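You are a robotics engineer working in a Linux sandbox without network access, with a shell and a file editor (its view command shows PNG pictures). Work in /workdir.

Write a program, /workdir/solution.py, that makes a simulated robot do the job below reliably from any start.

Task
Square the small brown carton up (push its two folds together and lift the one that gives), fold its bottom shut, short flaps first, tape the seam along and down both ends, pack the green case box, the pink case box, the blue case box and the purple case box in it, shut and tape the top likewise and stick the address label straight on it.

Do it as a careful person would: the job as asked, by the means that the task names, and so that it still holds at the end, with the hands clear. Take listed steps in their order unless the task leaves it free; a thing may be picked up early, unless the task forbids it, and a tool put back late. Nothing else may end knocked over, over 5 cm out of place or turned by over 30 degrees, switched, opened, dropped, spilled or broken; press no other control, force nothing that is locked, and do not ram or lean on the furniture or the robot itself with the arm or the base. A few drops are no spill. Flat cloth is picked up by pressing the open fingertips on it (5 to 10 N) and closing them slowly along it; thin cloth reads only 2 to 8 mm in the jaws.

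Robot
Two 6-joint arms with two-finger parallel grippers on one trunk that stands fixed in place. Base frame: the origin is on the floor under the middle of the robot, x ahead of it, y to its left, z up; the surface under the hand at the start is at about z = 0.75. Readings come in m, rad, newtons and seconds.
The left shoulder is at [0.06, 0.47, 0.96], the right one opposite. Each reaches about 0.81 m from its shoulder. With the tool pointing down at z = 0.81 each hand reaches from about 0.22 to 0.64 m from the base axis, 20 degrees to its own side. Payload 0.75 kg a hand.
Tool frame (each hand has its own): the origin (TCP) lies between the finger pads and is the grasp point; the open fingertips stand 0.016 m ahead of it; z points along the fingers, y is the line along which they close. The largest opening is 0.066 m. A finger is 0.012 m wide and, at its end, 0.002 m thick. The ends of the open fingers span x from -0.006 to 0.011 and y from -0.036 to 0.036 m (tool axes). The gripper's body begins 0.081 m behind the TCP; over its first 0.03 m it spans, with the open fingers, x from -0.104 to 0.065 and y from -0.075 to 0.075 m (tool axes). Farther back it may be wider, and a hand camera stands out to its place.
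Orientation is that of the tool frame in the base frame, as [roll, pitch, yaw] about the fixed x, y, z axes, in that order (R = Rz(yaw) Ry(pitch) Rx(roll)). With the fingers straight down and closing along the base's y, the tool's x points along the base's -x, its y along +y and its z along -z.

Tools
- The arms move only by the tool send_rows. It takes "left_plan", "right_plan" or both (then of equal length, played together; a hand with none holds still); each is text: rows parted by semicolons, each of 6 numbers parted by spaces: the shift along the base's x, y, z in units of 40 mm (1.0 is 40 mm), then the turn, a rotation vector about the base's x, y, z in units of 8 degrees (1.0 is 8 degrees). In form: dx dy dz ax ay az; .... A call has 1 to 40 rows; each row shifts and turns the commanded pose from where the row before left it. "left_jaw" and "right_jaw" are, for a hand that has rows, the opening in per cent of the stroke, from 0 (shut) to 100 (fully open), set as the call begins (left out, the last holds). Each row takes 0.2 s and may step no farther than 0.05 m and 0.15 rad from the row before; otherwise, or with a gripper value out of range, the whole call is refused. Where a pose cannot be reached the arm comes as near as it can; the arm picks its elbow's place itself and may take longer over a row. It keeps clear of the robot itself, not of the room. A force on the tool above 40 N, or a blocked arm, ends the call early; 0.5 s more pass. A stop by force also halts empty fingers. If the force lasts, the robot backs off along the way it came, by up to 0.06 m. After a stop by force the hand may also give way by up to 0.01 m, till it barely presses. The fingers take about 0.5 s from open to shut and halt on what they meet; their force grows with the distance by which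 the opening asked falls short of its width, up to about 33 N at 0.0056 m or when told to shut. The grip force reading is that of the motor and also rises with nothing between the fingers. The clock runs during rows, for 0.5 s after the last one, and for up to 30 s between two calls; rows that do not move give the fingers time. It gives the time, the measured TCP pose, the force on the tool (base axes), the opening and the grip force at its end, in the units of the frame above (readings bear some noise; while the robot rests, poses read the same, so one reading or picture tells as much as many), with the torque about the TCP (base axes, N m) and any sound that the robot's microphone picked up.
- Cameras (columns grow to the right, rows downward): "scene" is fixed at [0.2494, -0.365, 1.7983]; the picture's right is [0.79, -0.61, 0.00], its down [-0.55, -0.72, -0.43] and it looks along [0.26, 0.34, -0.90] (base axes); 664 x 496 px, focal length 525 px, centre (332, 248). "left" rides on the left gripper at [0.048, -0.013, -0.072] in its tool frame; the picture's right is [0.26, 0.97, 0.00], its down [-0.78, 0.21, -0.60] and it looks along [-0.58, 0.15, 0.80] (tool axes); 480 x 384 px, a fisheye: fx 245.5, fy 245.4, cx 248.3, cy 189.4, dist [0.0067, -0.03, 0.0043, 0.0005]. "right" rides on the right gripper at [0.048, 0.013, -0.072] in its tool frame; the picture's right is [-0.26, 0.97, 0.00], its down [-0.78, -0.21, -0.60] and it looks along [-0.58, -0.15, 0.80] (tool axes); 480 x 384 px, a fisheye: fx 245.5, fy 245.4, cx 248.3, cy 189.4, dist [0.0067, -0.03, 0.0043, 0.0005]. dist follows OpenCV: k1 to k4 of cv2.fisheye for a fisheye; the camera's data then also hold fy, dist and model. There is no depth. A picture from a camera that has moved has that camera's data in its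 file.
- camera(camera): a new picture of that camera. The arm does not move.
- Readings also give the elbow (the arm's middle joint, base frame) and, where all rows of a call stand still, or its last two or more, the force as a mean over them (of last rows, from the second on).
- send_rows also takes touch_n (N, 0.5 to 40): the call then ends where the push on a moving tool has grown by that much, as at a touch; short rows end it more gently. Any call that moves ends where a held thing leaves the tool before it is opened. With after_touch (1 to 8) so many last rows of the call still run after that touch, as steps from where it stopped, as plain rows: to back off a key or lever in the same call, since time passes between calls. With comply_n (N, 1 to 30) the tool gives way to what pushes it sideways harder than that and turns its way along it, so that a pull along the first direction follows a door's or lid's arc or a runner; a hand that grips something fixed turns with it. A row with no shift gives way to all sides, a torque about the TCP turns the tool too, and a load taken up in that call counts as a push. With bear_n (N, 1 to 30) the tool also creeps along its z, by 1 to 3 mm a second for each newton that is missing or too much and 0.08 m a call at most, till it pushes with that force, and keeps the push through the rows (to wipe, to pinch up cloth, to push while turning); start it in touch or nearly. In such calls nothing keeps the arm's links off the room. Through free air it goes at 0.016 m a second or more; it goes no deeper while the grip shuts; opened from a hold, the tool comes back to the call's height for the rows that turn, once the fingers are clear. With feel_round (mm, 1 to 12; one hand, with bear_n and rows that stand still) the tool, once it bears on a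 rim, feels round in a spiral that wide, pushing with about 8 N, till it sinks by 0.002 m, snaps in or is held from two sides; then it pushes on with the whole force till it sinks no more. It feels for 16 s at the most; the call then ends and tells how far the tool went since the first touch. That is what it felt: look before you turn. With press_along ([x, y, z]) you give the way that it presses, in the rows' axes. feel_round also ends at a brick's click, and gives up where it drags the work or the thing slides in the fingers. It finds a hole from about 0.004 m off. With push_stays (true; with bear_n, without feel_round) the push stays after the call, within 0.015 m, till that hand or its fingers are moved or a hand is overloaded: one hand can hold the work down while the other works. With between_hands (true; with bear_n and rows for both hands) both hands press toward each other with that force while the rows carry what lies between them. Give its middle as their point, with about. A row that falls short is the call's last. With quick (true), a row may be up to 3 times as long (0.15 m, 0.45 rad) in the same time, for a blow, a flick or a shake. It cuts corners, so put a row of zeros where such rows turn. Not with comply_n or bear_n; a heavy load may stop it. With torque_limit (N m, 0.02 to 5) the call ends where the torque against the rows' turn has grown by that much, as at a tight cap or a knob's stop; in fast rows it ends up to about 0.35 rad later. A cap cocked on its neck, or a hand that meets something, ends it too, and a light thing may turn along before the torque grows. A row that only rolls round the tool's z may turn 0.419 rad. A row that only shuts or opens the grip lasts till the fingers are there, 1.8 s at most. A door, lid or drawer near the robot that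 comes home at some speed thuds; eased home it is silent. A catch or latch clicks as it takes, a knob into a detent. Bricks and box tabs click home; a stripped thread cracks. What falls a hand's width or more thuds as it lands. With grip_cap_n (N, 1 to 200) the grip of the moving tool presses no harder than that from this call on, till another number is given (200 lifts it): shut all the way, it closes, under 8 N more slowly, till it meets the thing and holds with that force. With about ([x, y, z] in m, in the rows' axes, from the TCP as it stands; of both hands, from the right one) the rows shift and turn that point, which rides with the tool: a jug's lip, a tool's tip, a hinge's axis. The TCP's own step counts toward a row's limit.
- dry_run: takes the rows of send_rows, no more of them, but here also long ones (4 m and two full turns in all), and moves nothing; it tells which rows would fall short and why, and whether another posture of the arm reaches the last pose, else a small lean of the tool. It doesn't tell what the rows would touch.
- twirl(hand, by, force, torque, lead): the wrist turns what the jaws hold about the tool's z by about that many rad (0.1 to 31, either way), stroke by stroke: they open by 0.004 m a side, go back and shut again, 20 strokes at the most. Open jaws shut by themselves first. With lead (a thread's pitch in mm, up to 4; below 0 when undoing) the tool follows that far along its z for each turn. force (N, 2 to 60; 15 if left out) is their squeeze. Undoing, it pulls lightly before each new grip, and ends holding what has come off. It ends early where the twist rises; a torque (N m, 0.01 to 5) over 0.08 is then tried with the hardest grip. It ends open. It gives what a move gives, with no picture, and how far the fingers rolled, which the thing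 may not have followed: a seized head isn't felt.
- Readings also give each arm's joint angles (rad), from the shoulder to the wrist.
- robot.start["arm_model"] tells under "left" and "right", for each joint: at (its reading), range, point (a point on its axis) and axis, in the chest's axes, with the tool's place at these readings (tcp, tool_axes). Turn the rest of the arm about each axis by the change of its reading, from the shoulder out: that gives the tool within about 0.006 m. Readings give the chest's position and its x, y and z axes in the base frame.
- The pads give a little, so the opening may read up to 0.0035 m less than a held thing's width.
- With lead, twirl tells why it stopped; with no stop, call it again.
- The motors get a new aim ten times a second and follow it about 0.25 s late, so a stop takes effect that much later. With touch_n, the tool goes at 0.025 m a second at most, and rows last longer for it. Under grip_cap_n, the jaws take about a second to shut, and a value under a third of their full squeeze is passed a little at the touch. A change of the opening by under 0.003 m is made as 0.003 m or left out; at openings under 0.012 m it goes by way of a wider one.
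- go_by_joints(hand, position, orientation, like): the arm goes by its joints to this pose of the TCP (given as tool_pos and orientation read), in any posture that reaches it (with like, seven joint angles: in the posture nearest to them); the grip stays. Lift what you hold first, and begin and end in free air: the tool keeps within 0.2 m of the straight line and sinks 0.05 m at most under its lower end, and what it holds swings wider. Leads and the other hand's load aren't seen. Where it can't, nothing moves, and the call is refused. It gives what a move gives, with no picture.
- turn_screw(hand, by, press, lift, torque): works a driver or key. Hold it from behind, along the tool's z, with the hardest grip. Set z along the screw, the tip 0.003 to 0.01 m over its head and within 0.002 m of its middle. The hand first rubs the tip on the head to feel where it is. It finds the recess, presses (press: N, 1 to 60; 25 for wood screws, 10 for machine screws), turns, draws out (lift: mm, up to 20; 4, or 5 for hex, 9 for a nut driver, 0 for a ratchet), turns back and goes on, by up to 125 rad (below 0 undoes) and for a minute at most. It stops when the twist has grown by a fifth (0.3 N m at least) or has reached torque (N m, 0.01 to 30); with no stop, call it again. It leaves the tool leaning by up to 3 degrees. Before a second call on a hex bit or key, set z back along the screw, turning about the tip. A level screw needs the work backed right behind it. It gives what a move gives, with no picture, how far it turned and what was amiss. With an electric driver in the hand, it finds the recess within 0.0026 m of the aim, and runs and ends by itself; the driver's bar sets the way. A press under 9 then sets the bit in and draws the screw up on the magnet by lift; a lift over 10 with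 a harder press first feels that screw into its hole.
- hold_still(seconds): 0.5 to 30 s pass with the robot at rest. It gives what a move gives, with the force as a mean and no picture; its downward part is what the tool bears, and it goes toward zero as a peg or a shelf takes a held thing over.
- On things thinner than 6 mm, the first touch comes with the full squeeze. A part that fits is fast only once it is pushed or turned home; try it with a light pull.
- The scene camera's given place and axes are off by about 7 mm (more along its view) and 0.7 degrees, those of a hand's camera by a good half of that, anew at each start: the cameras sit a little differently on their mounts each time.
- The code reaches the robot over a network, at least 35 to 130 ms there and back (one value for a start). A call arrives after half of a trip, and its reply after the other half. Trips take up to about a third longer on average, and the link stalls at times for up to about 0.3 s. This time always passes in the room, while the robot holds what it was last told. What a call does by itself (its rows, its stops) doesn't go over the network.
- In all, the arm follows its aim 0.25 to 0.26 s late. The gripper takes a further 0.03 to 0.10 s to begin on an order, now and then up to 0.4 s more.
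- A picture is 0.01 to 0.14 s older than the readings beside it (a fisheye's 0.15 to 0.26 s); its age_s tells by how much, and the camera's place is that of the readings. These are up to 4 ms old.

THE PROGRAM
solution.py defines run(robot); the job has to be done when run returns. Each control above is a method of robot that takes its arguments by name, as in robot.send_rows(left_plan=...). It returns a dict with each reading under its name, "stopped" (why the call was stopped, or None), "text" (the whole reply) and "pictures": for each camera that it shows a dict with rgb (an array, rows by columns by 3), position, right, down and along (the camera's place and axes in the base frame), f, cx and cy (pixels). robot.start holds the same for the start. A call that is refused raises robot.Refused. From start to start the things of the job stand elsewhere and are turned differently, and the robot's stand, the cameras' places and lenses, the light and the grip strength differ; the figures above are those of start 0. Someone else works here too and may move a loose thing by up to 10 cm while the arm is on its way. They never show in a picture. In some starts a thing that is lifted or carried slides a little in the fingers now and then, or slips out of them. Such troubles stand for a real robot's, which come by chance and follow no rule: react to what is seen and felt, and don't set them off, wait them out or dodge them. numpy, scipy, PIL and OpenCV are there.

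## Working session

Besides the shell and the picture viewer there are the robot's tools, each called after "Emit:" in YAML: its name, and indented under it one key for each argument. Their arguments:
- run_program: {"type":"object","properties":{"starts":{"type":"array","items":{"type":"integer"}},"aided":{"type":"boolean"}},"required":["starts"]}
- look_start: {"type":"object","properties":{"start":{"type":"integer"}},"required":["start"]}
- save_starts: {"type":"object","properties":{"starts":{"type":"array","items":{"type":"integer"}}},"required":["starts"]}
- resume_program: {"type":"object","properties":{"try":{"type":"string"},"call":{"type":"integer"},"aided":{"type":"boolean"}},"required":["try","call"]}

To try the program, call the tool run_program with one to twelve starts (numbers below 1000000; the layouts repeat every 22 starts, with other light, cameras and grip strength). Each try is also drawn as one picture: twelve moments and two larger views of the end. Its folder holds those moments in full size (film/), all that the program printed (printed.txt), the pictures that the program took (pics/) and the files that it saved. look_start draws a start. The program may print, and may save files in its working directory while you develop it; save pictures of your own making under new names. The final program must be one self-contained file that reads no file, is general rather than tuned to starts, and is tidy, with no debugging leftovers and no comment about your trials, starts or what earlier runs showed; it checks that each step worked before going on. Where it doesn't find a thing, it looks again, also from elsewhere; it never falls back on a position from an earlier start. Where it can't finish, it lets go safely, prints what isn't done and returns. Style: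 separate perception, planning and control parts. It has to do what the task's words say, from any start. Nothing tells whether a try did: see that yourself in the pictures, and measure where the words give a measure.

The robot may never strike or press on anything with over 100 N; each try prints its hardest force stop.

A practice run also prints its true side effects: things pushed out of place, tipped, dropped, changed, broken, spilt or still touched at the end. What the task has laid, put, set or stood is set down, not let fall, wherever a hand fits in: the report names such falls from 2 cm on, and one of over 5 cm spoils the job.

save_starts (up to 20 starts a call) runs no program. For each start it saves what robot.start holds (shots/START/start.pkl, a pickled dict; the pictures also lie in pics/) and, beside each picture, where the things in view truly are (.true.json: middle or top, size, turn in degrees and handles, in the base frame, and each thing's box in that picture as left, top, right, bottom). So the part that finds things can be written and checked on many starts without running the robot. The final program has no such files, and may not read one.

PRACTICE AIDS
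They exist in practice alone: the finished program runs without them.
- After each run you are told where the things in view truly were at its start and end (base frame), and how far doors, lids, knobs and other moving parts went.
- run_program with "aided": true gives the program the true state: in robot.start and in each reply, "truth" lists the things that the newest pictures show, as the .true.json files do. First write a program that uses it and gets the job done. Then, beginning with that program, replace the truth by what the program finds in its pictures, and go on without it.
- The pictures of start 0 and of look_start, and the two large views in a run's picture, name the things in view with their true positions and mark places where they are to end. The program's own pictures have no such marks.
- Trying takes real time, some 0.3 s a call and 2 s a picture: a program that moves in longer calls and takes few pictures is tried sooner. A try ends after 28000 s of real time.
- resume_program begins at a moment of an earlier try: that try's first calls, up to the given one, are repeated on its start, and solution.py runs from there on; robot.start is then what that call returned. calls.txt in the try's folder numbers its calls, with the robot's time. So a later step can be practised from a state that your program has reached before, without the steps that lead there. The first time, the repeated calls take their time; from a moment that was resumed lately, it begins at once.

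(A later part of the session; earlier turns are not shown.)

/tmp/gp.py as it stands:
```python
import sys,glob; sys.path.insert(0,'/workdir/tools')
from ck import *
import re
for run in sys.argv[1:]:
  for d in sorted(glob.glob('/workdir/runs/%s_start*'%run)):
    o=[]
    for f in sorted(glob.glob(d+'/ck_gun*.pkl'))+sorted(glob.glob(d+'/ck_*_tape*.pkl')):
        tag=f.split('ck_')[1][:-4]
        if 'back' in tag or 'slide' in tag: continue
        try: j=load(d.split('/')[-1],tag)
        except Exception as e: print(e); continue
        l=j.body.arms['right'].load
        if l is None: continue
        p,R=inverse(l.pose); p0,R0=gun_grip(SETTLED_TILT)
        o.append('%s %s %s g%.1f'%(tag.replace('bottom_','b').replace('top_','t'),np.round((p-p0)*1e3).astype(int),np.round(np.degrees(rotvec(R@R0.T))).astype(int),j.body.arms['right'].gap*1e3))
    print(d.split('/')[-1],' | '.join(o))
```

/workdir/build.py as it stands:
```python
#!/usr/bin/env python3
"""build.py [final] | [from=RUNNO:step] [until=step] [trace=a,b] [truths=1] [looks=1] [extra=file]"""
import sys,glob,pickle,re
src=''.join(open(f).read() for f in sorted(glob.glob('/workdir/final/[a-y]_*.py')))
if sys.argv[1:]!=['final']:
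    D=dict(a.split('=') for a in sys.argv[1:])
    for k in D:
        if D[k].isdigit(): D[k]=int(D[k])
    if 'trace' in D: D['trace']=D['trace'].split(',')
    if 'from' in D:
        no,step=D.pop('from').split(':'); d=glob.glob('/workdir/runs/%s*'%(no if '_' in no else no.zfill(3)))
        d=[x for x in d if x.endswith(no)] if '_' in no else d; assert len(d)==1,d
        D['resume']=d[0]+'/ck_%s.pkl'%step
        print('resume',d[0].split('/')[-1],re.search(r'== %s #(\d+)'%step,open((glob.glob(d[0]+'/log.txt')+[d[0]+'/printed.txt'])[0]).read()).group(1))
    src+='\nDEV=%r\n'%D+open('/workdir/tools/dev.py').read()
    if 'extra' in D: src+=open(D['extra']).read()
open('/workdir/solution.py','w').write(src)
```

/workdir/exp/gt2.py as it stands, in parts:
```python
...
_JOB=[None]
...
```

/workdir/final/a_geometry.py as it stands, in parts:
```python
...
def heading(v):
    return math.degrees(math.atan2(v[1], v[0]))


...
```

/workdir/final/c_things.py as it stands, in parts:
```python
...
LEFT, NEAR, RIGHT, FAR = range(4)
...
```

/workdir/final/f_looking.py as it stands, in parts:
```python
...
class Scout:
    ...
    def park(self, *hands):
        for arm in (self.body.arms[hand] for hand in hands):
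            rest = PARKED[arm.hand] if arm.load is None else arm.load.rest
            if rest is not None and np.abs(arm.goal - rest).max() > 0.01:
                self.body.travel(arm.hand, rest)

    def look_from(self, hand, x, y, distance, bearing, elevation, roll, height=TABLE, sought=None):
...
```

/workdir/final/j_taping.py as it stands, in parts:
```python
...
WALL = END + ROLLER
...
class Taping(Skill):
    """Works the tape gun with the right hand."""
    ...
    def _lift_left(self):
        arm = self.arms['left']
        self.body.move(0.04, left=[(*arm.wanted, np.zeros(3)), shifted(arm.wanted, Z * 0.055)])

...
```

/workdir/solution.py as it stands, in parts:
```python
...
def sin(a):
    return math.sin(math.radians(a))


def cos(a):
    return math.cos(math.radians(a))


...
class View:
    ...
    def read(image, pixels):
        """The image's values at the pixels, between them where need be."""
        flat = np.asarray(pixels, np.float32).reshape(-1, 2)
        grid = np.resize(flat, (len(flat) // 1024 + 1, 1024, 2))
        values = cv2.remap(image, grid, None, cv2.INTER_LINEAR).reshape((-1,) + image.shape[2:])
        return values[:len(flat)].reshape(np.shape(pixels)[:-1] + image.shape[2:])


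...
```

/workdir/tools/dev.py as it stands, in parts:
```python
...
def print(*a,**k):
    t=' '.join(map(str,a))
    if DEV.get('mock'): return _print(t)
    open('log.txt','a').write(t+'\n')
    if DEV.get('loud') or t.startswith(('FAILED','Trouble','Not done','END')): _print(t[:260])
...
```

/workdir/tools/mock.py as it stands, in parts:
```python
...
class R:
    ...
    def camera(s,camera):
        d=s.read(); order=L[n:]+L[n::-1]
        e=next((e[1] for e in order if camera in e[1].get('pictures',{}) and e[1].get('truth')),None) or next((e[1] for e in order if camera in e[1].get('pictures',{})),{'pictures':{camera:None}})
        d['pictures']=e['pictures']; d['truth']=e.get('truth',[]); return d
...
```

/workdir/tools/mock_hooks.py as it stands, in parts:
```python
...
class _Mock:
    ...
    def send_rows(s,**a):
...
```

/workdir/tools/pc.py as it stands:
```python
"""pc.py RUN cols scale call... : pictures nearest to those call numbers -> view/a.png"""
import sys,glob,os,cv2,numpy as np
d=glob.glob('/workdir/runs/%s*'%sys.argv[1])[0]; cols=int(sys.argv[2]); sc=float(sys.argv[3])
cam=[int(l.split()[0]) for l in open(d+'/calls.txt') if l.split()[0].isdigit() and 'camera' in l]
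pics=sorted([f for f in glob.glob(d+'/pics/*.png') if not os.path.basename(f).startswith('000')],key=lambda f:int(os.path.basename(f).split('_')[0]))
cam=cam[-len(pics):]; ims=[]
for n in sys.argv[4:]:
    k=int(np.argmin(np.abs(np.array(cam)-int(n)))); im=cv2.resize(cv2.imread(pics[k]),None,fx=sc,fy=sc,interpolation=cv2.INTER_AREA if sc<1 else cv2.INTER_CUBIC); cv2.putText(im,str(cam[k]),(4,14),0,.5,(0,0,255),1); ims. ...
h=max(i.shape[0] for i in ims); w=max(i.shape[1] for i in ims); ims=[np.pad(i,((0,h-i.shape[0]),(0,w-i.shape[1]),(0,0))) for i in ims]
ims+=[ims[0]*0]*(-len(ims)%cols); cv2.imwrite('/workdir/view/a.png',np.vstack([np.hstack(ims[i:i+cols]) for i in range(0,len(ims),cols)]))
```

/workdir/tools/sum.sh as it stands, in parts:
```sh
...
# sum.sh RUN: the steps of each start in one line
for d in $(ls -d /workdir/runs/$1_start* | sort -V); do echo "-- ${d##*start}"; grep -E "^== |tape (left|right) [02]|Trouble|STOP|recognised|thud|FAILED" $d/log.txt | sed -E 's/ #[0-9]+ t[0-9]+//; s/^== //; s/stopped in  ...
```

```bash
cd /workdir; for r in 112_start68 112_start67 112_start86 112_start76 125_start99; do echo $r; grep -E "tape left 0|^== (top|bottom)_(tape|inspect)" runs/$r/log.txt | sed -E 's/ #[0-9]+ t[0-9]+//' | tr '\n' ' '; echo; done; for r in 115_start68 121_start67 122_start67; do echo $r; grep -E "^#|fit" runs/$r/log.txt | tail -32 | cut -c1-95 | grep -A40 "(130 12" | head -22; done
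```

```text
112_start68
== bottom_tape    tape left 0 0.04 == bottom_inspect == bottom_tape2    tape left 0 0.06 == bottom_inspect2 == top_tape    tape left 0 0.042 == top_inspect == top_tape2    tape left 0 0.04 == top_inspect2 == top_tape3 == top_tape4 == top_tape5    tape left 0 0.042 == top_inspect3 
112_start67
== bottom_tape    tape left 0 0.06 == bottom_inspect == top_tape    tape left 0 0.04 == top_inspect == top_tape2    tape left 0 0.04 == top_inspect2 == top_tape3 
112_start86
== bottom_tape    tape left 0 0.06 == bottom_inspect == top_tape    tape left 0 0.04 == top_inspect == top_tape2    tape left 0 0.084 == top_inspect2 
112_start76
== bottom_tape    tape left 0 0.062 == bottom_inspect == top_tape    tape left 0 0.04 == top_inspect == top_tape2    tape left 0 0.084 == top_inspect2 
125_start99
== bottom_tape    tape left 0 0.06 == bottom_inspect == top_tape    tape left 0 0.04 == top_inspect == top_tape2    tape left 0 0.084 == top_inspect2 
115_start68
121_start67
#738 (130 12 20 0 5) kin 137 1 -4 > a137 n-2 h-11 al22 roll-2 |C 429 -155 y56 
#740 (147 12 15 0 1) kin 148 1 8 > a146 n-4 h6 al16 roll-2 |C 429 -155 y56 
#742 (157 0 12 0 0) kin 157 -1 -1 > a155 n-6 h-1 al13 roll-2 |C 429 -155 y56 
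#744 (157 -14 10 0 0) kin 157 -1 -13 > a155 n-6 h-15 al11 roll-2 |C 429 -155 y56 
  fit None True [ 4. -1. -7.] [ 0.   3.2 -0.4]
  fit scene True [0. 1. 7.] [ 0.6 -2.7  0.2]
#750 (151 -20 10 0 0) kin 152 -2 -19 > a154 n-6 h-21 al12 roll-1 |C 429 -155 y56 
#752 (143 -20 10 0 0) kin 144 -0 -20 > a146 n-4 h-22 al11 roll-1 |C 429 -155 y56 
#754 (135 -20 10 -3 0) kin 134 2 -21 > a135 n-2 h-22 al11 roll-1 |C 429 -155 y56 
#756 (135 -20 10 -8 1) kin 133 2 -23 > a136 n-2 h-24 al11 roll-1 |C 429 -155 y56 rip
#758 (135 -30 11 -8 1) kin 133 -0 -32 > a136 n-4 h-33 al13 roll-1 |C 429 -155 y56 
#760 (135 -40 14 -8 1) kin 133 -1 -40 > a135 n-6 h-40 al15 roll-1 |C 429 -155 y56 
#762 (135 -50 16 -8 1) kin 133 0 -48 > a136 n-4 h-50 al18 roll-1 |C 429 -155 y56 rip
#764 (147 -50 16 0 0) kin 147 -1 -48 > a150 n-5 h-50 al18 roll-1 |C 429 -155 y56 
122_start67
#1057 (130 12 20 0 5) kin 134 1 -5 > a135 n-2 h-7 al22 roll-2 |C 429 -155 y56 
#1059 (147 12 15 0 1) kin 145 -1 10 > a146 n-6 h8 al17 roll-2 |C 429 -155 y56 
#1061 (157 0 12 0 0) kin 154 -2 3 > a156 n-7 h3 al13 roll-2 |C 429 -155 y56 
#1063 (157 -14 10 0 0) kin 155 -1 -10 > a155 n-5 h-11 al11 roll-2 |C 429 -155 y56 
  fit None True [ 2. -3. -4.] [ 0.2  1.7 -0.9]
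  fit scene True [-1. -0.  3.] [ 1.  -1.4 -0. ]
#1069 (151 -20 10 0 0) kin 150 -3 -17 > a151 n-5 h-15 al10 roll-1 |C 429 -155 y56 
#1072 (143 -20 10 0 0) kin 142 2 -20 > a143 n0 h-19 al10 roll0 |C 429 -155 y56 
#1074 (135 -20 10 -3 0) kin 133 2 -22 > a135 n-0 h-21 al10 roll0 |C 429 -155 y56 
#1076 (135 -20 10 -8 1) kin 133 1 -22 > a135 n-2 h-21 al10 roll0 |C 429 -155 y56 rip
#1078 (135 -30 11 -8 1) kin 134 -1 -31 > a135 n-5 h-29 al12 roll-1 |C 429 -155 y56 
#1080 (135 -40 14 -8 1) kin 133 -1 -39 > a135 n-3 h-39 al15 roll0 |C 429 -155 y56 
#1082 (135 -50 16 -8 1) kin 133 1 -48 > a134 n-0 h-47 al16 roll-0 |C 429 -155 y56 rip
#1084 (147 -50 16 0 0) kin 145 -1 -49 > a147 n-6 h-48 al17 roll-1 |C 429 -155 y56 
```

```bash
cd /workdir; tail -22 exp/gp.py; sed -n '/^def run/,$p' tools/dev.py | cut -c1-200; sed -n 1,58p final/f_looking.py
```

```text
    G=turn(least_squares(res,np.zeros(3)).x)@G0; o=np.array(t['centre'])+G@[0.1415,-0.0505,0]
    cc,R,T=job._c; al=R[:,0]*np.sign(R[:,0]@job.taping.carton.along); nr=np.cross(Z,al); d=o-cc
    end='bottom' if R[2,2]<0 else 'top'
    fl=' '.join('%.0f'%T[k]['now'] if k in T else '?' for k in ['%s %s flap'%(s,e) for e in (end,{'top':'bottom','bottom':'top'}[end]) for s in ('front','back')])
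    return 'a%.0f n%.0f h%.0f al%.0f roll%.0f |C%s %.0f %.0f y%.0f fl %s'%(d@al*1e3,d@nr*1e3,(d[2]-TOP)*1e3,math.degrees(math.atan2(-G[2,0],-G[:,0]@al)),math.degrees(math.asin(G[2,2])),'' if c is not None else '?',cc[0]*1e3,cc[1]*1e3,heading(al)-90,fl)
_JOB=[None]
def _roll_traced(self,*steps,speed=0.025):
    all_=''
    for s in steps:
        h=_roll0(self,s,speed=speed); all_+=h; arm=self.arms['right']; e=(compose(arm.pose,arm.load.pose)[0]-self.carton.at(0,0,TOP))*1e3; c=self.carton
        print('#%d'%self.body.robot.n,'(%.0f %.0f %d %d %d)'%(s[0]*1e3,s[1]*1e3,*s[2:5]),'kin %.0f %.0f %.0f'%(e@c.along,e@c.near,e[2]),'>',gun_true(_JOB[0],compose(arm.wanted,arm.load.pose)[1]).split(' fl')[0],h)
    return all_
_roll0=Taping._roll
_cl0=Skill.check_load
def _cl(self,hand,camera=None,*a):
    arm=self.arms[hand]; p=arm.load.pose; r=_cl0(self,hand,camera,*a); d=compose(inverse(p),arm.load.pose); print('  fit',camera,r,np.round(d[0]*1e3),np.round(np.degrees(rotvec(d[1])),1)); return r
def dev_setup(job):
    _JOB[0]=job; Taping._roll=_roll_traced; Skill.check_load=_cl; DEV['heard']=0

def dev_setup(job):
    T=job.taping; c=T.carton; slope=15; f=-c.along*cos(slope)-Z*sin(slope)
    print('END',gun_true(job,np.column_stack([f,np.cross(c.near,f),c.near])), job.body.robot.start['right_contact_force']); job.next_step=lambda:None; job.leave=lambda:None
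def run(robot):
    proxy=_Proxy(robot,0); job=Job(proxy)
    if DEV.get('resume'):
        u=_U(open(DEV['resume'],'rb')); u.robot=proxy; proxy.n,name,state=u.load()
        for k,v in state.items():
            if k not in ('attempt','tracing'):
                if k in job.__dict__ and hasattr(v,'__dict__'): v.__dict__.update({a:b for a,b in job.__dict__[k].__dict__.items() if a not in v.__dict__})
                job.__dict__[k]=v
        upgrade(job)
        if DEV.get('fresh',1): job.tries.clear()
    job.tracing=False; _wrap_moves(job); _wrap_looks(job); plain=Job.attempt; seen=collections.Counter()
    if 'dev_setup' in globals(): dev_setup(job)
    def attempt(self,name,step):
        if name in ('box down','park'): return plain(self,name,step)
        key=name.replace(' ','_'); job.tracing=any(k==key or k==name.split()[-1]==name.replace('top ','').replace('bottom ','') for k in DEV.get('trace') or ()); t0=_tm.process_time()
        if 'dev_'+key in globals(): step=lambda:globals()['dev_'+key](job)
        def told():
            try: step()
            except Exception as e:
                tb=_tb.extract_tb(e.__traceback__); at=' < '.join('%s:%d'%(f.name,f.lineno) for f in tb[:0:-1][:4])
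                if not isinstance(e,(Trouble,proxy.Refused)) or DEV.get('mock'): print('FAILED',name,'#%d'%proxy.n,repr(e),at); raise _End
                print('   at #%d'%proxy.n,at); where(job); job.tracing=False; report(job,things=0); job.troubles=getattr(job,'troubles',0)+1
                if job.troubles>DEV.get('troubles',5): print('FAILED',name,'#%d'%proxy.n,repr(e)); raise _End
                raise
        plain(self,name,told); seen[key]+=1; tag=key+str(seen[key])*(seen[key]>1)
        if not DEV.get('mock'):
            job.tracing=False
            if not job.upset: report(job,things=DEV.get('boxes',0))
            _P(open('ck_%s.pkl'%tag,'wb')).dump((proxy.n,name,{k:v for k,v in job.__dict__.items() if k!='troubles'}))
            print('== %s #%d t%.0f'%(tag,proxy.n,proxy.last['time_s']))
        if DEV.get('until') in (tag,key.split('_')[-1]*(not key.startswith('slide'))): raise _End
    Job.attempt=attempt
    try: job.work(); DEV.get('mock') or print('END #%d t%.0f skew %s'%(proxy.n,proxy.last['time_s'],job.labelling.skew and round(job.labelling.skew,1)))
    except _End: pass
    return job

_tape_on=tape_on
def tape_on(view,carton,face):
    r=_tape_on(view,carton,face); DEV.get('mock') or print('   tape',view.camera,face,None if r is None else round(float(r),3)); return r
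_check_load=Skill.check_load
def _cl(self,hand,*a,**k):
    l=self.arms[hand].load; p=l and l.pose; r=_check_load(self,hand,*a,**k)
    if l and (l.name=='label' or DEV.get('loads')): print('   held',l.name,a[:1],r,np.round((inverse(l.pose)[0]-inverse(p)[0])*1e3),np.round(np.degrees(rotvec(p[1].T@l.pose[1])),1))
    return r
Skill.check_load=_cl
_box_inside=box_inside
def box_inside(view,carton,colour):
    r=_box_inside(view,carton,colour); print('   inside',colour,r); return r
_recognise=World.recognise
def _rec(self,views,states,spread):
    k,c=_recognise(self,views,states,spread)
    if k: print('   recognised',k,len(views),np.round(c[k].numbers[:10],2))
    return k,c
World.recognise=_rec
# ======================================================================================
# Looking about
# ======================================================================================

PARKED = {'left': np.array([-0.05, -0.6, 1.8, 0, 1.7, 0]), 'right': np.array([-0.15, -0.6, 1.8, 0, 1.7, 0])}
# Views over the table: x and y of the spot looked at, then the camera's distance, bearing, elevation and roll.
ROUND = {'left': [(0.46, 0.22, 0.40, 150, 70, 0), (0.60, 0.10, 0.42, 160, 48, 25), (0.42, -0.04, 0.40, 95, 48, -30),
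                  (0.42, 0.14, 0.36, 70, 66, -35), (0.46, 0.06, 0.38, 175, 58, 45)],
         'right': [(0.50, -0.48, 0.42, 180, 68, 0), (0.60, -0.16, 0.42, 200, 48, -25), (0.42, -0.04, 0.40, 265, 48, 30),
                   (0.44, -0.24, 0.36, 290, 66, 35), (0.48, -0.40, 0.38, 160, 58, -45)]}
OVER_THE_SIDE = (0.44, 0.52, 0.36, 180, 72, 0)
LYING_DOUBT = np.array([0.004, 0.004, 0, 3, 0, 0])


class Scout:
    """Takes the pictures that keep the estimate up to date. `lying` names the things that lie on the table."""

    def __init__(self, body):
        self.body, self.world, self.lying, self.view = body, body.world, set(BUILD), None
        self.surveyed = False

    def look(self, camera, sought=None):
        """Takes in a picture, looks in it for things that aren't where they were, and gives the verdicts."""
        self.view = self.body.view(camera)
        verdict = self.world.learn(self.view)
        lost = [name for name in sorted(self.lying)
                if name not in self.world or (verdict[name] is False and (camera == 'scene' or name == sought))]
        trusted = camera == 'scene' or self.surveyed or any(verdict.values())
        if trusted and sum(self.world.find(self.view, name) for name in lost):
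            verdict = self.world.learn(self.view)
        if verdict.get('gun') and not self.surveyed:
            self.world.wall = self.world['gun'][1] - WALL_BEYOND_GUN
        return verdict

    def park(self, *hands):
        for arm in (self.body.arms[hand] for hand in hands):
            rest = PARKED[arm.hand] if arm.load is None else arm.load.rest
            if rest is not None and np.abs(arm.goal - rest).max() > 0.01:
                self.body.travel(arm.hand, rest)

    def look_from(self, hand, x, y, distance, bearing, elevation, roll, height=TABLE, sought=None):
        def make(more, steeper):
            return [looking(hand, np.array([x, y, height]), distance + more, bearing, elevation + steeper, roll)]

        options = [(10 * more + 0.02 * abs(steeper), more, steeper)
                   for more in (0, 0.04, 0.09) for steeper in (0, -10, 10)]
        try:
            self.body.approach(hand, make, options, WIDE, least=0.03)
        except NoRoom:
            return {}
        self.body.move(rest=0.4, jaws={hand: WIDE})
        return self.look(hand, sought)

    def survey(self):
        """Finds all things, and learns from them how the cameras and the joints are off."""
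        self.park(*HANDS)
        self.look('scene')
        for _ in range(2):
```

```bash
cd /workdir; cp exp/gt2.py exp/gt3.py; cat >> exp/gt3.py <<'E'
_rt=_roll_traced
def _roll_traced(self,*steps,speed=0.025):
    h=_rt(self,*steps,speed=speed)
    if len(steps)==4:
        _rt(self,(WALL+0.006,-0.022,10,0,0))
        self._lift_left(); self.scout.park('left'); c=self.carton; spot=c.hinges[LEFT]
        for swing,el in ((-30,36),(-60,30),(-80,25),(-45,15),(0,50)):
            r=self.scout.look_from('left',*spot[:2],0.22,heading(c.out[LEFT])+swing,el,0,spot[2]-0.01); print('look',swing,el,self.body.robot.n,bool(r))
        raise _End
    return h
def dev_setup(job):
    _JOB[0]=job; Taping._down_second_wall=_d
E
./build.py from=125_start99:gun2 until=top_tape extra=exp/gt3.py
```

```text
resume 125_start99 678
```

Emit:
resume_program:
  try: "125_start99"
  call: 678
  aided: true

```text
start 99: the program ran to its end; ended at 1434 s after 79 calls; force stops 0; side effects: order gun is still touched; picture: runs/129_start99/film.png
truly, at the start (base frame, m): small brown carton middle [0.437, -0.079, 0.752], turned -72.0 degrees; green case box middle [0.424, 0.128, 0.769], turned 76.0 degrees; small brown carton inside top [0.394, -0.092, 0.838], turned -72.0 degrees; pink case box middle [0.428, 0.249, 0.769], turned 7.0 degrees; blue case box middle [0.56, 0.272, 0.769], turned -70.0 degrees; purple case box middle [0.692, -0.267, 0.769], turned 123.0 degrees; address label middle [0.609, 0.129, 0.825], turned -113.0 degrees; small brown carton left bottom flap middle [0.341, -0.072, 0.759], turned to 0.0 degrees (shut 90.0, open 0.0); small brown carton front bottom flap middle [0.348, -0.107, 0.752], turned to 0.0 degrees (shut 90.0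, open 0.0); small brown carton left wall middle [0.426, -0.045, 0.759], turned to 2.0 degrees (shut 90.0, open 0.0); small brown carton back bottom flap middle [0.399, -0.269, 0.762], turned to 0.0 degrees (shut 90.0, open 0.0); small brown carton back wall middle [0.488, -0.241, 0.762], turned to 178.0 degrees (shut 90.0, open 0.0); small brown carton left top flap middle [0.512, -0.018, 0.759], turned to 0.0 degrees (shut 90.0, open 0.0); small brown carton front top flap middle [0.526, -0.05, 0.752], turned to 0.0 degrees (shut 90.0, open 0.0); label feeder middle [0.633, 0.119, 0.787], turned -113.0 degrees; small brown carton back top flap middle [0.578, -0.212, 0.762], turned to 0.0 degrees (shut 90.0, open 0.0)
truly, at the end (base frame, m): small brown carton middle [0.482, -0.083, 0.802], turned -35.0 degrees; address label middle [0.609, 0.129, 0.825], turned -113.0 degrees; red tape gun middle [0.204, 0.004, 0.912], turned -34.0 degrees; small brown carton left wall middle [0.335, -0.087, 0.802], turned to 87.8 degrees (shut 90.0, open 0.0); small brown carton left top flap middle [0.371, -0.11, 0.849], turned to 90.0 degrees (shut 90.0, open 0.0); small brown carton front top flap middle [0.457, -0.119, 0.853], turned to 90.3 degrees (shut 90.0, open 0.0); small brown carton left bottom flap middle [0.371, -0.11, 0.755], turned to 89.7 degrees (shut 90.0, open 0.0); small brown carton back top flap middle [0.412, -0.194, 0.853], turned to 90.2 degrees (shut 90.0, open 0.0); small brown carton back wall middle [0.388, -0.229, 0.802], turned to 92.2 degrees (shut 90.0, open 0.0); small brown carton right top flap middle [0.498, -0.202, 0.849], turned to 90.0 degrees (shut 90.0, open 0.0); small brown carton front bottom flap middle [0.457, -0.119, 0.752],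 turned to 90.0 degrees (shut 90.0, open 0.0); small brown carton right wall middle [0.535, -0.226, 0.802], turned to 87.8 degrees (shut 90.0, open 0.0)
truly, parts that move: small brown carton left bottom flap turns from 90 (shut) to 0 (open) degrees: 0 at the start, 0 to 89.7 on the way, 89.7 at the end; small brown carton front bottom flap turns from 90 (shut) to 0 (open) degrees: 0 at the start, 0 to 90 on the way, 90 at the end; small brown carton left wall turns from 90 (shut) to 0 (open) degrees: 2 at the start, 2 to 87.8 on the way, 87.8 at the end; small brown carton back bottom flap turns from 90 (shut) to 0 (open) degrees: 0 at the start, 0 to 90 on the way, 90 at the end; small brown carton back wall turns from 90 (shut) to 0 (open) degrees: 178 at the start, 92.2 to 178 on the way, 92.2 at the end; small brown carton left top flap turns from 90 (shut) to 0 (open) degrees: 0 at the start, 0 to 90 on the way, 90 at the end; small brown carton front top flap turns from 90 (shut) to 0 (open) degrees: 0 at the start, 0 to 90.3 on the way, 90.3 at the end; small brown carton back top flap turns from 90 (shut) to 0 (open) degrees: 0 at the start, 0 to 90.3 on the way, 90.2 at the end
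```

```bash
cd /workdir; cat runs/129_start99/log.txt | cut -c1-150; python3 tools/pc.py 129 3 1 $(grep "^look.*True" runs/129_start99/log.txt | awk '{print $4}')
```

```text
  #695 heard rip
  #696 heard rip
  #702 heard rip
  #703 heard rip
  #704 heard rip
  #713 heard rip
  #714 heard rip, rip
  #715 heard rip
  #716 heard rip
#717 (130 12 20 0 5) kin 137 4 -11 > a144 n10 h-21 al24 roll2 |C 435 -156 y56 
#719 (147 12 15 0 1) kin 149 -2 4 > a155 n2 h-5 al19 roll2 |C 435 -156 y56 
#721 (157 0 12 0 0) kin 159 -2 -1 > a164 n4 h-11 al16 roll2 |C 435 -156 y56 
#723 (157 -14 10 0 0) kin 158 -0 -15 > a163 n6 h-25 al14 roll2 |C 435 -156 y56 
  fit None True [ 0. -6. -0.] [-1.8  1.6 -2.1]
  fit scene True [-2. -2.  9.] [-0.2 -3.  -0.5]
#729 (151 -20 10 0 0) kin 153 1 -22 > a155 n-3 h-25 al11 roll0 |C 435 -155 y56 
#732 (143 -20 10 0 0) kin 145 -1 -22 > a146 n-5 h-24 al11 roll0 |C 435 -155 y56 
#734 (135 -20 10 -3 0) kin 135 0 -22 > a136 n-3 h-24 al11 roll0 |C 435 -155 y56 
#736 (135 -20 10 -8 1) kin 134 -0 -24 > a136 n-3 h-25 al11 roll0 |C 435 -155 y56 
  #738 heard rip
#738 (135 -30 11 -8 1) kin 133 2 -27 > a136 n-1 h-29 al12 roll1 |C 435 -155 y56 rip
#740 (141 -22 10 0 0) kin 147 0 -16 > a149 n-3 h-17 al10 roll0 |C 435 -155 y56 
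look -30 36 745 False
look -60 30 748 True
look -80 25 751 True
look -45 15 754 True
look 0 50 757 True
```

View /workdir/view/a.png

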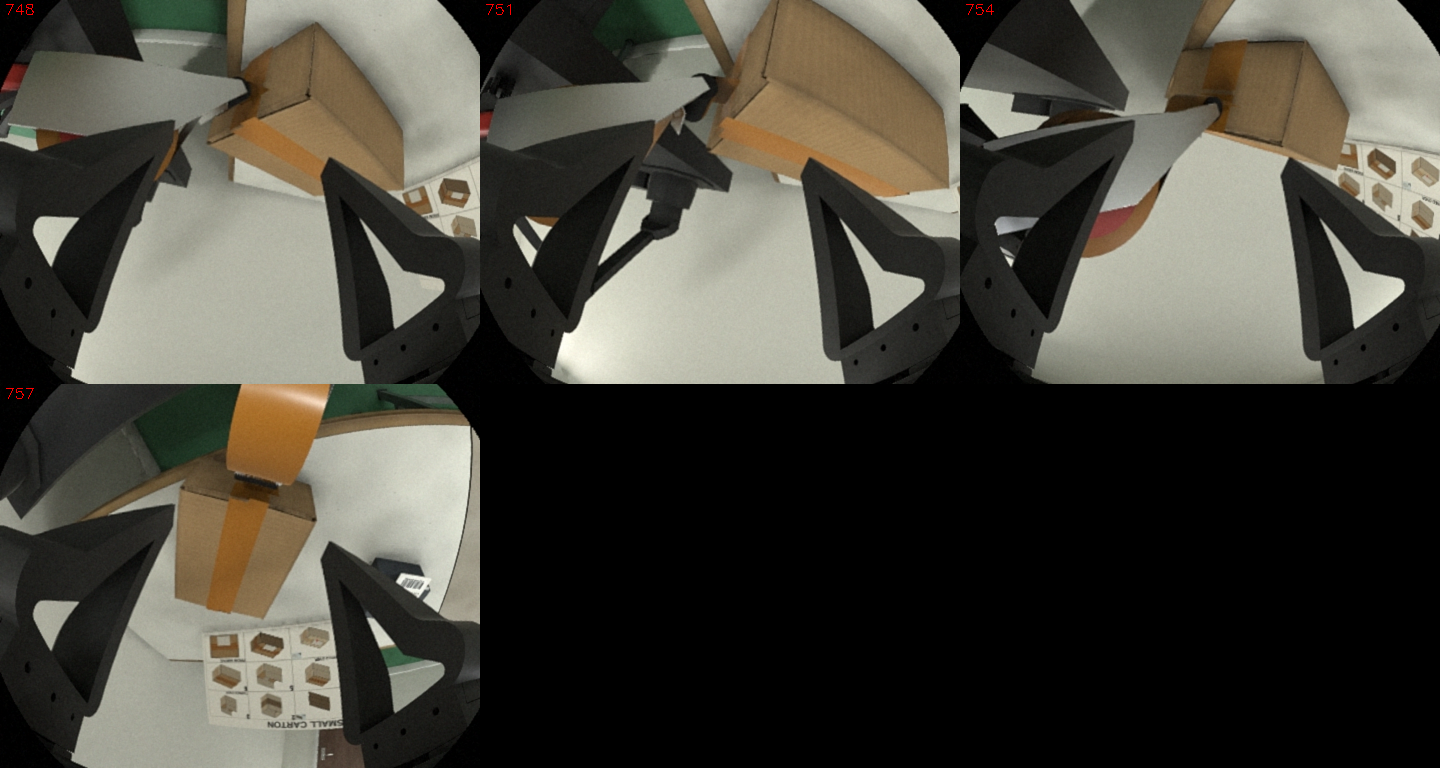

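```bash
cd /workdir; cat > exp/w.py <<'E'
import numpy as np, math
from scipy.spatial.transform import Rotation as Ro
MODE='%s'
def run(robot):
    al=np.array([-math.sin(math.radians(56)),math.cos(math.radians(56)),0]); nr=np.cross([0,0,1],al); out=[]
    def look(r):
        T=robot.camera(camera='scene')['truth']; T=T['things'] if isinstance(T,dict) else T
        g=[t for t in T if 'gun' in t['name']]; w=[t for t in T if t['name'].endswith('left wall') or t['name'].endswith('carton')]
        return 'gun yaw %%s tilt %%s | %%s'%%(g and g[0]['yaw'],g and g[0]['tilt'],[(t['name'][19:],t.get('yaw'),t['centre'][:2]) for t in w])
    def go(tag,d=(0,0,0),yaw=0):
        p=np.array(last[0]['right_tool_pos']); roller=np.array([.434,-.156,.83])+al*.135
        row=' '.join('%%.5f'%%v for v in np.r_[np.array(d)/.04/2,0,0,yaw/8/2])
        r=robot.send_rows(right_plan=row+';'+row,**({'about':(roller-p).tolist()} if yaw else {})); last[0]=r; F=np.array(r['right_contact_force'])
        print(tag,'F %%.0f %%.0f %%.0f'%%(F@al,F@nr,F[2]),'a %%.1f'%%((np.array(r['right_tool_pos'])-p0)@al*1e3),r.get('heard') or '',look(r) if r.get('heard') or tag.endswith('0') else '')
        return 'rip' in str(r.get('heard'))
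    last=[robot.start]; p0=np.array(robot.start['right_tool_pos']); go('start0')
    if MODE=='A':
        for k in range(9):
            if go('in%%d'%%(k+1),-al*.003): break
    else:
        for k,y in enumerate([1.5]*4+[-1.5]*8):
            if go('yaw%%+.1f_%%d'%%(y,k+1),yaw=y): break
E
python3 -c "open('solution.py','w').write(open('exp/w.py').read()%'A')"
```

```text
(no output)
```

Emit:
resume_program:
  try: "128_start99"
  call: 737
  aided: true

```text
start 99: the program ran to its end; ended at 1409 s after 11 calls; force stops 0; side effects: order carton front top is still touched; order gun is still touched; picture: runs/130_start99/film.png
truly, at the start (base frame, m): small brown carton middle [0.437, -0.079, 0.752], turned -72.0 degrees; green case box middle [0.424, 0.128, 0.769], turned 76.0 degrees; small brown carton inside top [0.394, -0.092, 0.838], turned -72.0 degrees; pink case box middle [0.428, 0.249, 0.769], turned 7.0 degrees; blue case box middle [0.56, 0.272, 0.769], turned -70.0 degrees; purple case box middle [0.692, -0.267, 0.769], turned 123.0 degrees; address label middle [0.609, 0.129, 0.825], turned -113.0 degrees; small brown carton left bottom flap middle [0.341, -0.072, 0.759], turned to 0.0 degrees (shut 90.0, open 0.0); small brown carton front bottom flap middle [0.348, -0.107, 0.752], turned to 0.0 degrees (shut 90.0, open 0.0); small brown carton left wall middle [0.426, -0.045, 0.759], turned to 2.0 degrees (shut 90.0, open 0.0); small brown carton back bottom flap middle [0.399, -0.269, 0.762], turned to 0.0 degrees (shut 90.0, open 0.0); small brown carton back wall middle [0.488, -0.241, 0.762], turned to 178.0 degrees (shut 90.0, open 0.0); small brown carton left top flap middle [0.512, -0.018, 0.759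], turned to 0.0 degrees (shut 90.0, open 0.0); small brown carton front top flap middle [0.526, -0.05, 0.752], turned to 0.0 degrees (shut 90.0, open 0.0); label feeder middle [0.633, 0.119, 0.787], turned -113.0 degrees; small brown carton back top flap middle [0.578, -0.212, 0.762], turned to 0.0 degrees (shut 90.0, open 0.0)
truly, at the end (base frame, m): small brown carton middle [0.482, -0.083, 0.802], turned -35.0 degrees; pink case box middle [0.459, -0.226, 0.776], turned 145.0 degrees; address label middle [0.609, 0.129, 0.825], turned -113.0 degrees; small brown carton front top flap middle [0.457, -0.119, 0.853], turned to 90.3 degrees (shut 90.0, open 0.0); red tape gun middle [0.223, -0.009, 0.902], turned -33.0 degrees; small brown carton left top flap middle [0.371, -0.11, 0.849], turned to 90.0 degrees (shut 90.0, open 0.0); small brown carton right top flap middle [0.498, -0.202, 0.849], turned to 90.0 degrees (shut 90.0, open 0.0); small brown carton back top flap middle [0.412, -0.194, 0.853], turned to 90.2 degrees (shut 90.0, open 0.0); small brown carton front bottom flap middle [0.457, -0.119, 0.752], turned to 90.0 degrees (shut 90.0, open 0.0); small brown carton left bottom flap middle [0.371, -0.11, 0.755], turned to 89.7 degrees (shut 90.0, open 0.0); small brown carton left wall middle [0.335, -0.087, 0.802], turned to 87.8 degrees (shut 90.0, open 0.0); small brown carton right wall middle [0.535, -0.226, 0.802], turned to 87.8 degrees (shut 90.0, open 0.0); small brown carton back wall middle [0.388, -0.229, 0.802], turned to 92.2 degrees (shut 90.0, open 0.0); label feeder middle [0.633, 0.119, 0.787], turned -113.0 degrees; leaflet middle [0.86, -0.213, 0.883], turned -89.0 degrees
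truly, parts that move: small brown carton left bottom flap turns from 90 (shut) to 0 (open) degrees: 0 at the start, 0 to 89.7 on the way, 89.7 at the end; small brown carton front bottom flap turns from 90 (shut) to 0 (open) degrees: 0 at the start, 0 to 90 on the way, 90 at the end; small brown carton left wall turns from 90 (shut) to 0 (open) degrees: 2 at the start, 2 to 87.8 on the way, 87.8 at the end; small brown carton back bottom flap turns from 90 (shut) to 0 (open) degrees: 0 at the start, 0 to 90 on the way, 90 at the end; small brown carton back wall turns from 90 (shut) to 0 (open) degrees: 178 at the start, 92.2 to 178 on the way, 92.2 at the end; small brown carton left top flap turns from 90 (shut) to 0 (open) degrees: 0 at the start, 0 to 90 on the way, 90 at the end; small brown carton front top flap turns from 90 (shut) to 0 (open) degrees: 0 at the start, 0 to 90.3 on the way, 90.3 at the end; small brown carton back top flap turns from 90 (shut) to 0 (open) degrees: 0 at the start, 0 to 90.3 on the way, 90.2 at the end
start0 F 6 -6 2 a -0.1  gun yaw -34.0 tilt 90 | [('', -35.0, [0.482, -0.083]), ('left wall', None, [0.335, -0.087])]
in1 F 10 -8 2 a -0.4  
in2 F 13 -9 1 a -1.3  
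in3 F 14 -9 1 a -1.8  
in4 F 14 -8 1 a -1.9  
in5 F 16 -9 -1 a -2.5  
in6 F 17 -8 -0 a -2.8  
in7 F 17 -8 -1 a -5.1  
in8 F 18 -7 1 a -6.3 rip gun yaw -33.0 tilt 91 | [('', -35.0, [0.482, -0.083]), ('left wall', None, [0.335, -0.087])]
```

```bash
cd /workdir; python3 -c "open('solution.py','w').write(open('exp/w.py').read().replace(\"if r.get('heard') or tag.endswith('0') else ''\",'')%'B')"
```

```text
(no output)
```

Emit:
resume_program:
  try: "128_start99"
  call: 737
  aided: true

```text
start 99: the program ran to its end; ended at 1415 s after 26 calls; force stops 0; side effects: order carton front top is still touched; order gun is still touched; picture: runs/131_start99/film.png
truly, at the start (base frame, m): small brown carton middle [0.437, -0.079, 0.752], turned -72.0 degrees; green case box middle [0.424, 0.128, 0.769], turned 76.0 degrees; small brown carton inside top [0.394, -0.092, 0.838], turned -72.0 degrees; pink case box middle [0.428, 0.249, 0.769], turned 7.0 degrees; blue case box middle [0.56, 0.272, 0.769], turned -70.0 degrees; purple case box middle [0.692, -0.267, 0.769], turned 123.0 degrees; address label middle [0.609, 0.129, 0.825], turned -113.0 degrees; small brown carton left bottom flap middle [0.341, -0.072, 0.759], turned to 0.0 degrees (shut 90.0, open 0.0); small brown carton front bottom flap middle [0.348, -0.107, 0.752], turned to 0.0 degrees (shut 90.0, open 0.0); small brown carton left wall middle [0.426, -0.045, 0.759], turned to 2.0 degrees (shut 90.0, open 0.0); small brown carton back bottom flap middle [0.399, -0.269, 0.762], turned to 0.0 degrees (shut 90.0, open 0.0); small brown carton back wall middle [0.488, -0.241, 0.762], turned to 178.0 degrees (shut 90.0, open 0.0); small brown carton left top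 flap middle [0.512, -0.018, 0.759], turned to 0.0 degrees (shut 90.0, open 0.0); small brown carton front top flap middle [0.526, -0.05, 0.752], turned to 0.0 degrees (shut 90.0, open 0.0); label feeder middle [0.633, 0.119, 0.787], turned -113.0 degrees; small brown carton back top flap middle [0.578, -0.212, 0.762], turned to 0.0 degrees (shut 90.0, open 0.0)
truly, at the end (base frame, m): small brown carton middle [0.482, -0.083, 0.802], turned -35.0 degrees; address label middle [0.609, 0.129, 0.825], turned -113.0 degrees; small brown carton front top flap middle [0.457, -0.119, 0.853], turned to 90.3 degrees (shut 90.0, open 0.0); red tape gun middle [0.224, 0.002, 0.905], turned -42.0 degrees; small brown carton left top flap middle [0.371, -0.11, 0.849], turned to 90.0 degrees (shut 90.0, open 0.0); small brown carton right top flap middle [0.498, -0.202, 0.849], turned to 90.0 degrees (shut 90.0, open 0.0); small brown carton back top flap middle [0.412, -0.194, 0.853], turned to 90.2 degrees (shut 90.0, open 0.0); small brown carton front bottom flap middle [0.457, -0.119, 0.752], turned to 90.0 degrees (shut 90.0, open 0.0); small brown carton left bottom flap middle [0.371, -0.11, 0.755], turned to 89.7 degrees (shut 90.0, open 0.0); small brown carton left wall middle [0.335, -0.087, 0.802], turned to 87.8 degrees (shut 90.0, open 0.0); small brown carton right wall middle [0.535, -0.226, 0.802], turned to 87.8 degrees (shut 90.0, open 0.0); small brown carton back wall middle [0.388, -0.229, 0.802], turned to 92.2 degrees (shut 90.0, open 0.0); label feeder middle [0.633, 0.119, 0.787], turned -113.0 degrees; leaflet middle [0.86, -0.213, 0.883], turned -89.0 degrees
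truly, parts that move: small brown carton left bottom flap turns from 90 (shut) to 0 (open) degrees: 0 at the start, 0 to 89.7 on the way, 89.7 at the end; small brown carton front bottom flap turns from 90 (shut) to 0 (open) degrees: 0 at the start, 0 to 90 on the way, 90 at the end; small brown carton left wall turns from 90 (shut) to 0 (open) degrees: 2 at the start, 2 to 87.8 on the way, 87.8 at the end; small brown carton back bottom flap turns from 90 (shut) to 0 (open) degrees: 0 at the start, 0 to 0 on the way, 0 at the end; small brown carton back wall turns from 90 (shut) to 0 (open) degrees: 178 at the start, 92.2 to 178 on the way, 92.2 at the end; small brown carton left top flap turns from 90 (shut) to 0 (open) degrees: 0 at the start, 0 to 90 on the way, 90 at the end; small brown carton front top flap turns from 90 (shut) to 0 (open) degrees: 0 at the start, 0 to 90.3 on the way, 90.3 at the end; small brown carton back top flap turns from 90 (shut) to 0 (open) degrees: 0 at the start, 0 to 90.2 on the way, 90.2 at the end
start0 F 6 -6 2 a -0.1  gun yaw -34.0 tilt 90 | [('', -35.0, [0.482, -0.083]), ('left wall', None, [0.335, -0.087])]
yaw+1.5_1 F 10 -13 0 a -1.3  gun yaw -33.0 tilt 90 | [('', -35.0, [0.482, -0.083]), ('left wall', None, [0.335, -0.087])]
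yaw+1.5_2 F 9 -13 1 a -1.4  gun yaw -32.0 tilt 90 | [('', -35.0, [0.482, -0.083]), ('left wall', None, [0.335, -0.087])]
yaw+1.5_3 F 10 -12 1 a -1.6  gun yaw -31.0 tilt 91 | [('', -35.0, [0.482, -0.083]), ('left wall', None, [0.335, -0.087])]
yaw+1.5_4 F 9 -12 1 a -1.4  gun yaw -29.0 tilt 90 | [('', -35.0, [0.482, -0.083]), ('left wall', None, [0.335, -0.087])]
yaw-1.5_5 F -5 6 -1 a -1.5  gun yaw -31.0 tilt 89 | [('', -35.0, [0.482, -0.083]), ('left wall', None, [0.335, -0.087])]
yaw-1.5_6 F -6 7 -1 a -1.6  gun yaw -32.0 tilt 89 | [('', -35.0, [0.482, -0.083]), ('left wall', None, [0.335, -0.087])]
yaw-1.5_7 F -6 7 0 a -1.0  gun yaw -34.0 tilt 89 | [('', -35.0, [0.482, -0.083]), ('left wall', None, [0.335, -0.087])]
yaw-1.5_8 F -5 8 1 a -0.5  gun yaw -35.0 tilt 89 | [('', -35.0, [0.482, -0.083]), ('left wall', None, [0.335, -0.087])]
yaw-1.5_9 F -6 8 0 a -0.5  gun yaw -37.0 tilt 89 | [('', -35.0, [0.482, -0.083]), ('left wall', None, [0.335, -0.087])]
yaw-1.5_10 F -4 7 -0 a -0.6  gun yaw -38.0 tilt 89 | [('', -35.0, [0.482, -0.083]), ('left wall', None, [0.335, -0.087])]
yaw-1.5_11 F -5 7 -0 a -0.3  gun yaw -40.0 tilt 90 | [('', -35.0, [0.482, -0.083]), ('left wall', None, [0.335, -0.087])]
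yaw-1.5_12 F -4 8 0 a -0.5  gun yaw -42.0 tilt 89 | [('', -35.0, [0.482, -0.083]), ('left wall', None, [0.335, -0.087])]
```

```bash
cd /workdir; ls; wc -l final/*.py; cat exp/w.py
```

```text
__pycache__
build.py
exp
final
mk.sh
pics
runs
shots
solution.py
src
start0
tools
view
   164 final/a_geometry.py
   368 final/b_vision.py
   424 final/c_things.py
   209 final/d_planning.py
   272 final/e_control.py
   140 final/f_looking.py
   396 final/g_boxes.py
   259 final/h_erecting.py
   127 final/i_folding.py
   260 final/j_taping.py
   166 final/k_label.py
   133 final/y_job.py
  2918 total
import numpy as np, math
from scipy.spatial.transform import Rotation as Ro
MODE='%s'
def run(robot):
    al=np.array([-math.sin(math.radians(56)),math.cos(math.radians(56)),0]); nr=np.cross([0,0,1],al); out=[]
    def look(r):
        T=robot.camera(camera='scene')['truth']; T=T['things'] if isinstance(T,dict) else T
        g=[t for t in T if 'gun' in t['name']]; w=[t for t in T if t['name'].endswith('left wall') or t['name'].endswith('carton')]
        return 'gun yaw %%s tilt %%s | %%s'%%(g and g[0]['yaw'],g and g[0]['tilt'],[(t['name'][19:],t.get('yaw'),t['centre'][:2]) for t in w])
    def go(tag,d=(0,0,0),yaw=0):
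        p=np.array(last[0]['right_tool_pos']); roller=np.array([.434,-.156,.83])+al*.135
        row=' '.join('%%.5f'%%v for v in np.r_[np.array(d)/.04/2,0,0,yaw/8/2])
        r=robot.send_rows(right_plan=row+';'+row,**({'about':(roller-p).tolist()} if yaw else {})); last[0]=r; F=np.array(r['right_contact_force'])
        print(tag,'F %%.0f %%.0f %%.0f'%%(F@al,F@nr,F[2]),'a %%.1f'%%((np.array(r['right_tool_pos'])-p0)@al*1e3),r.get('heard') or '',look(r) if r.get('heard') or tag.endswith('0') else '')
        return 'rip' in str(r.get('heard'))
    last=[robot.start]; p0=np.array(robot.start['right_tool_pos']); go('start0')
    if MODE=='A':
        for k in range(9):
            if go('in%%d'%%(k+1),-al*.003): break
    else:
        for k,y in enumerate([1.5]*4+[-1.5]*8):
            if go('yaw%%+.1f_%%d'%%(y,k+1),yaw=y): break
```

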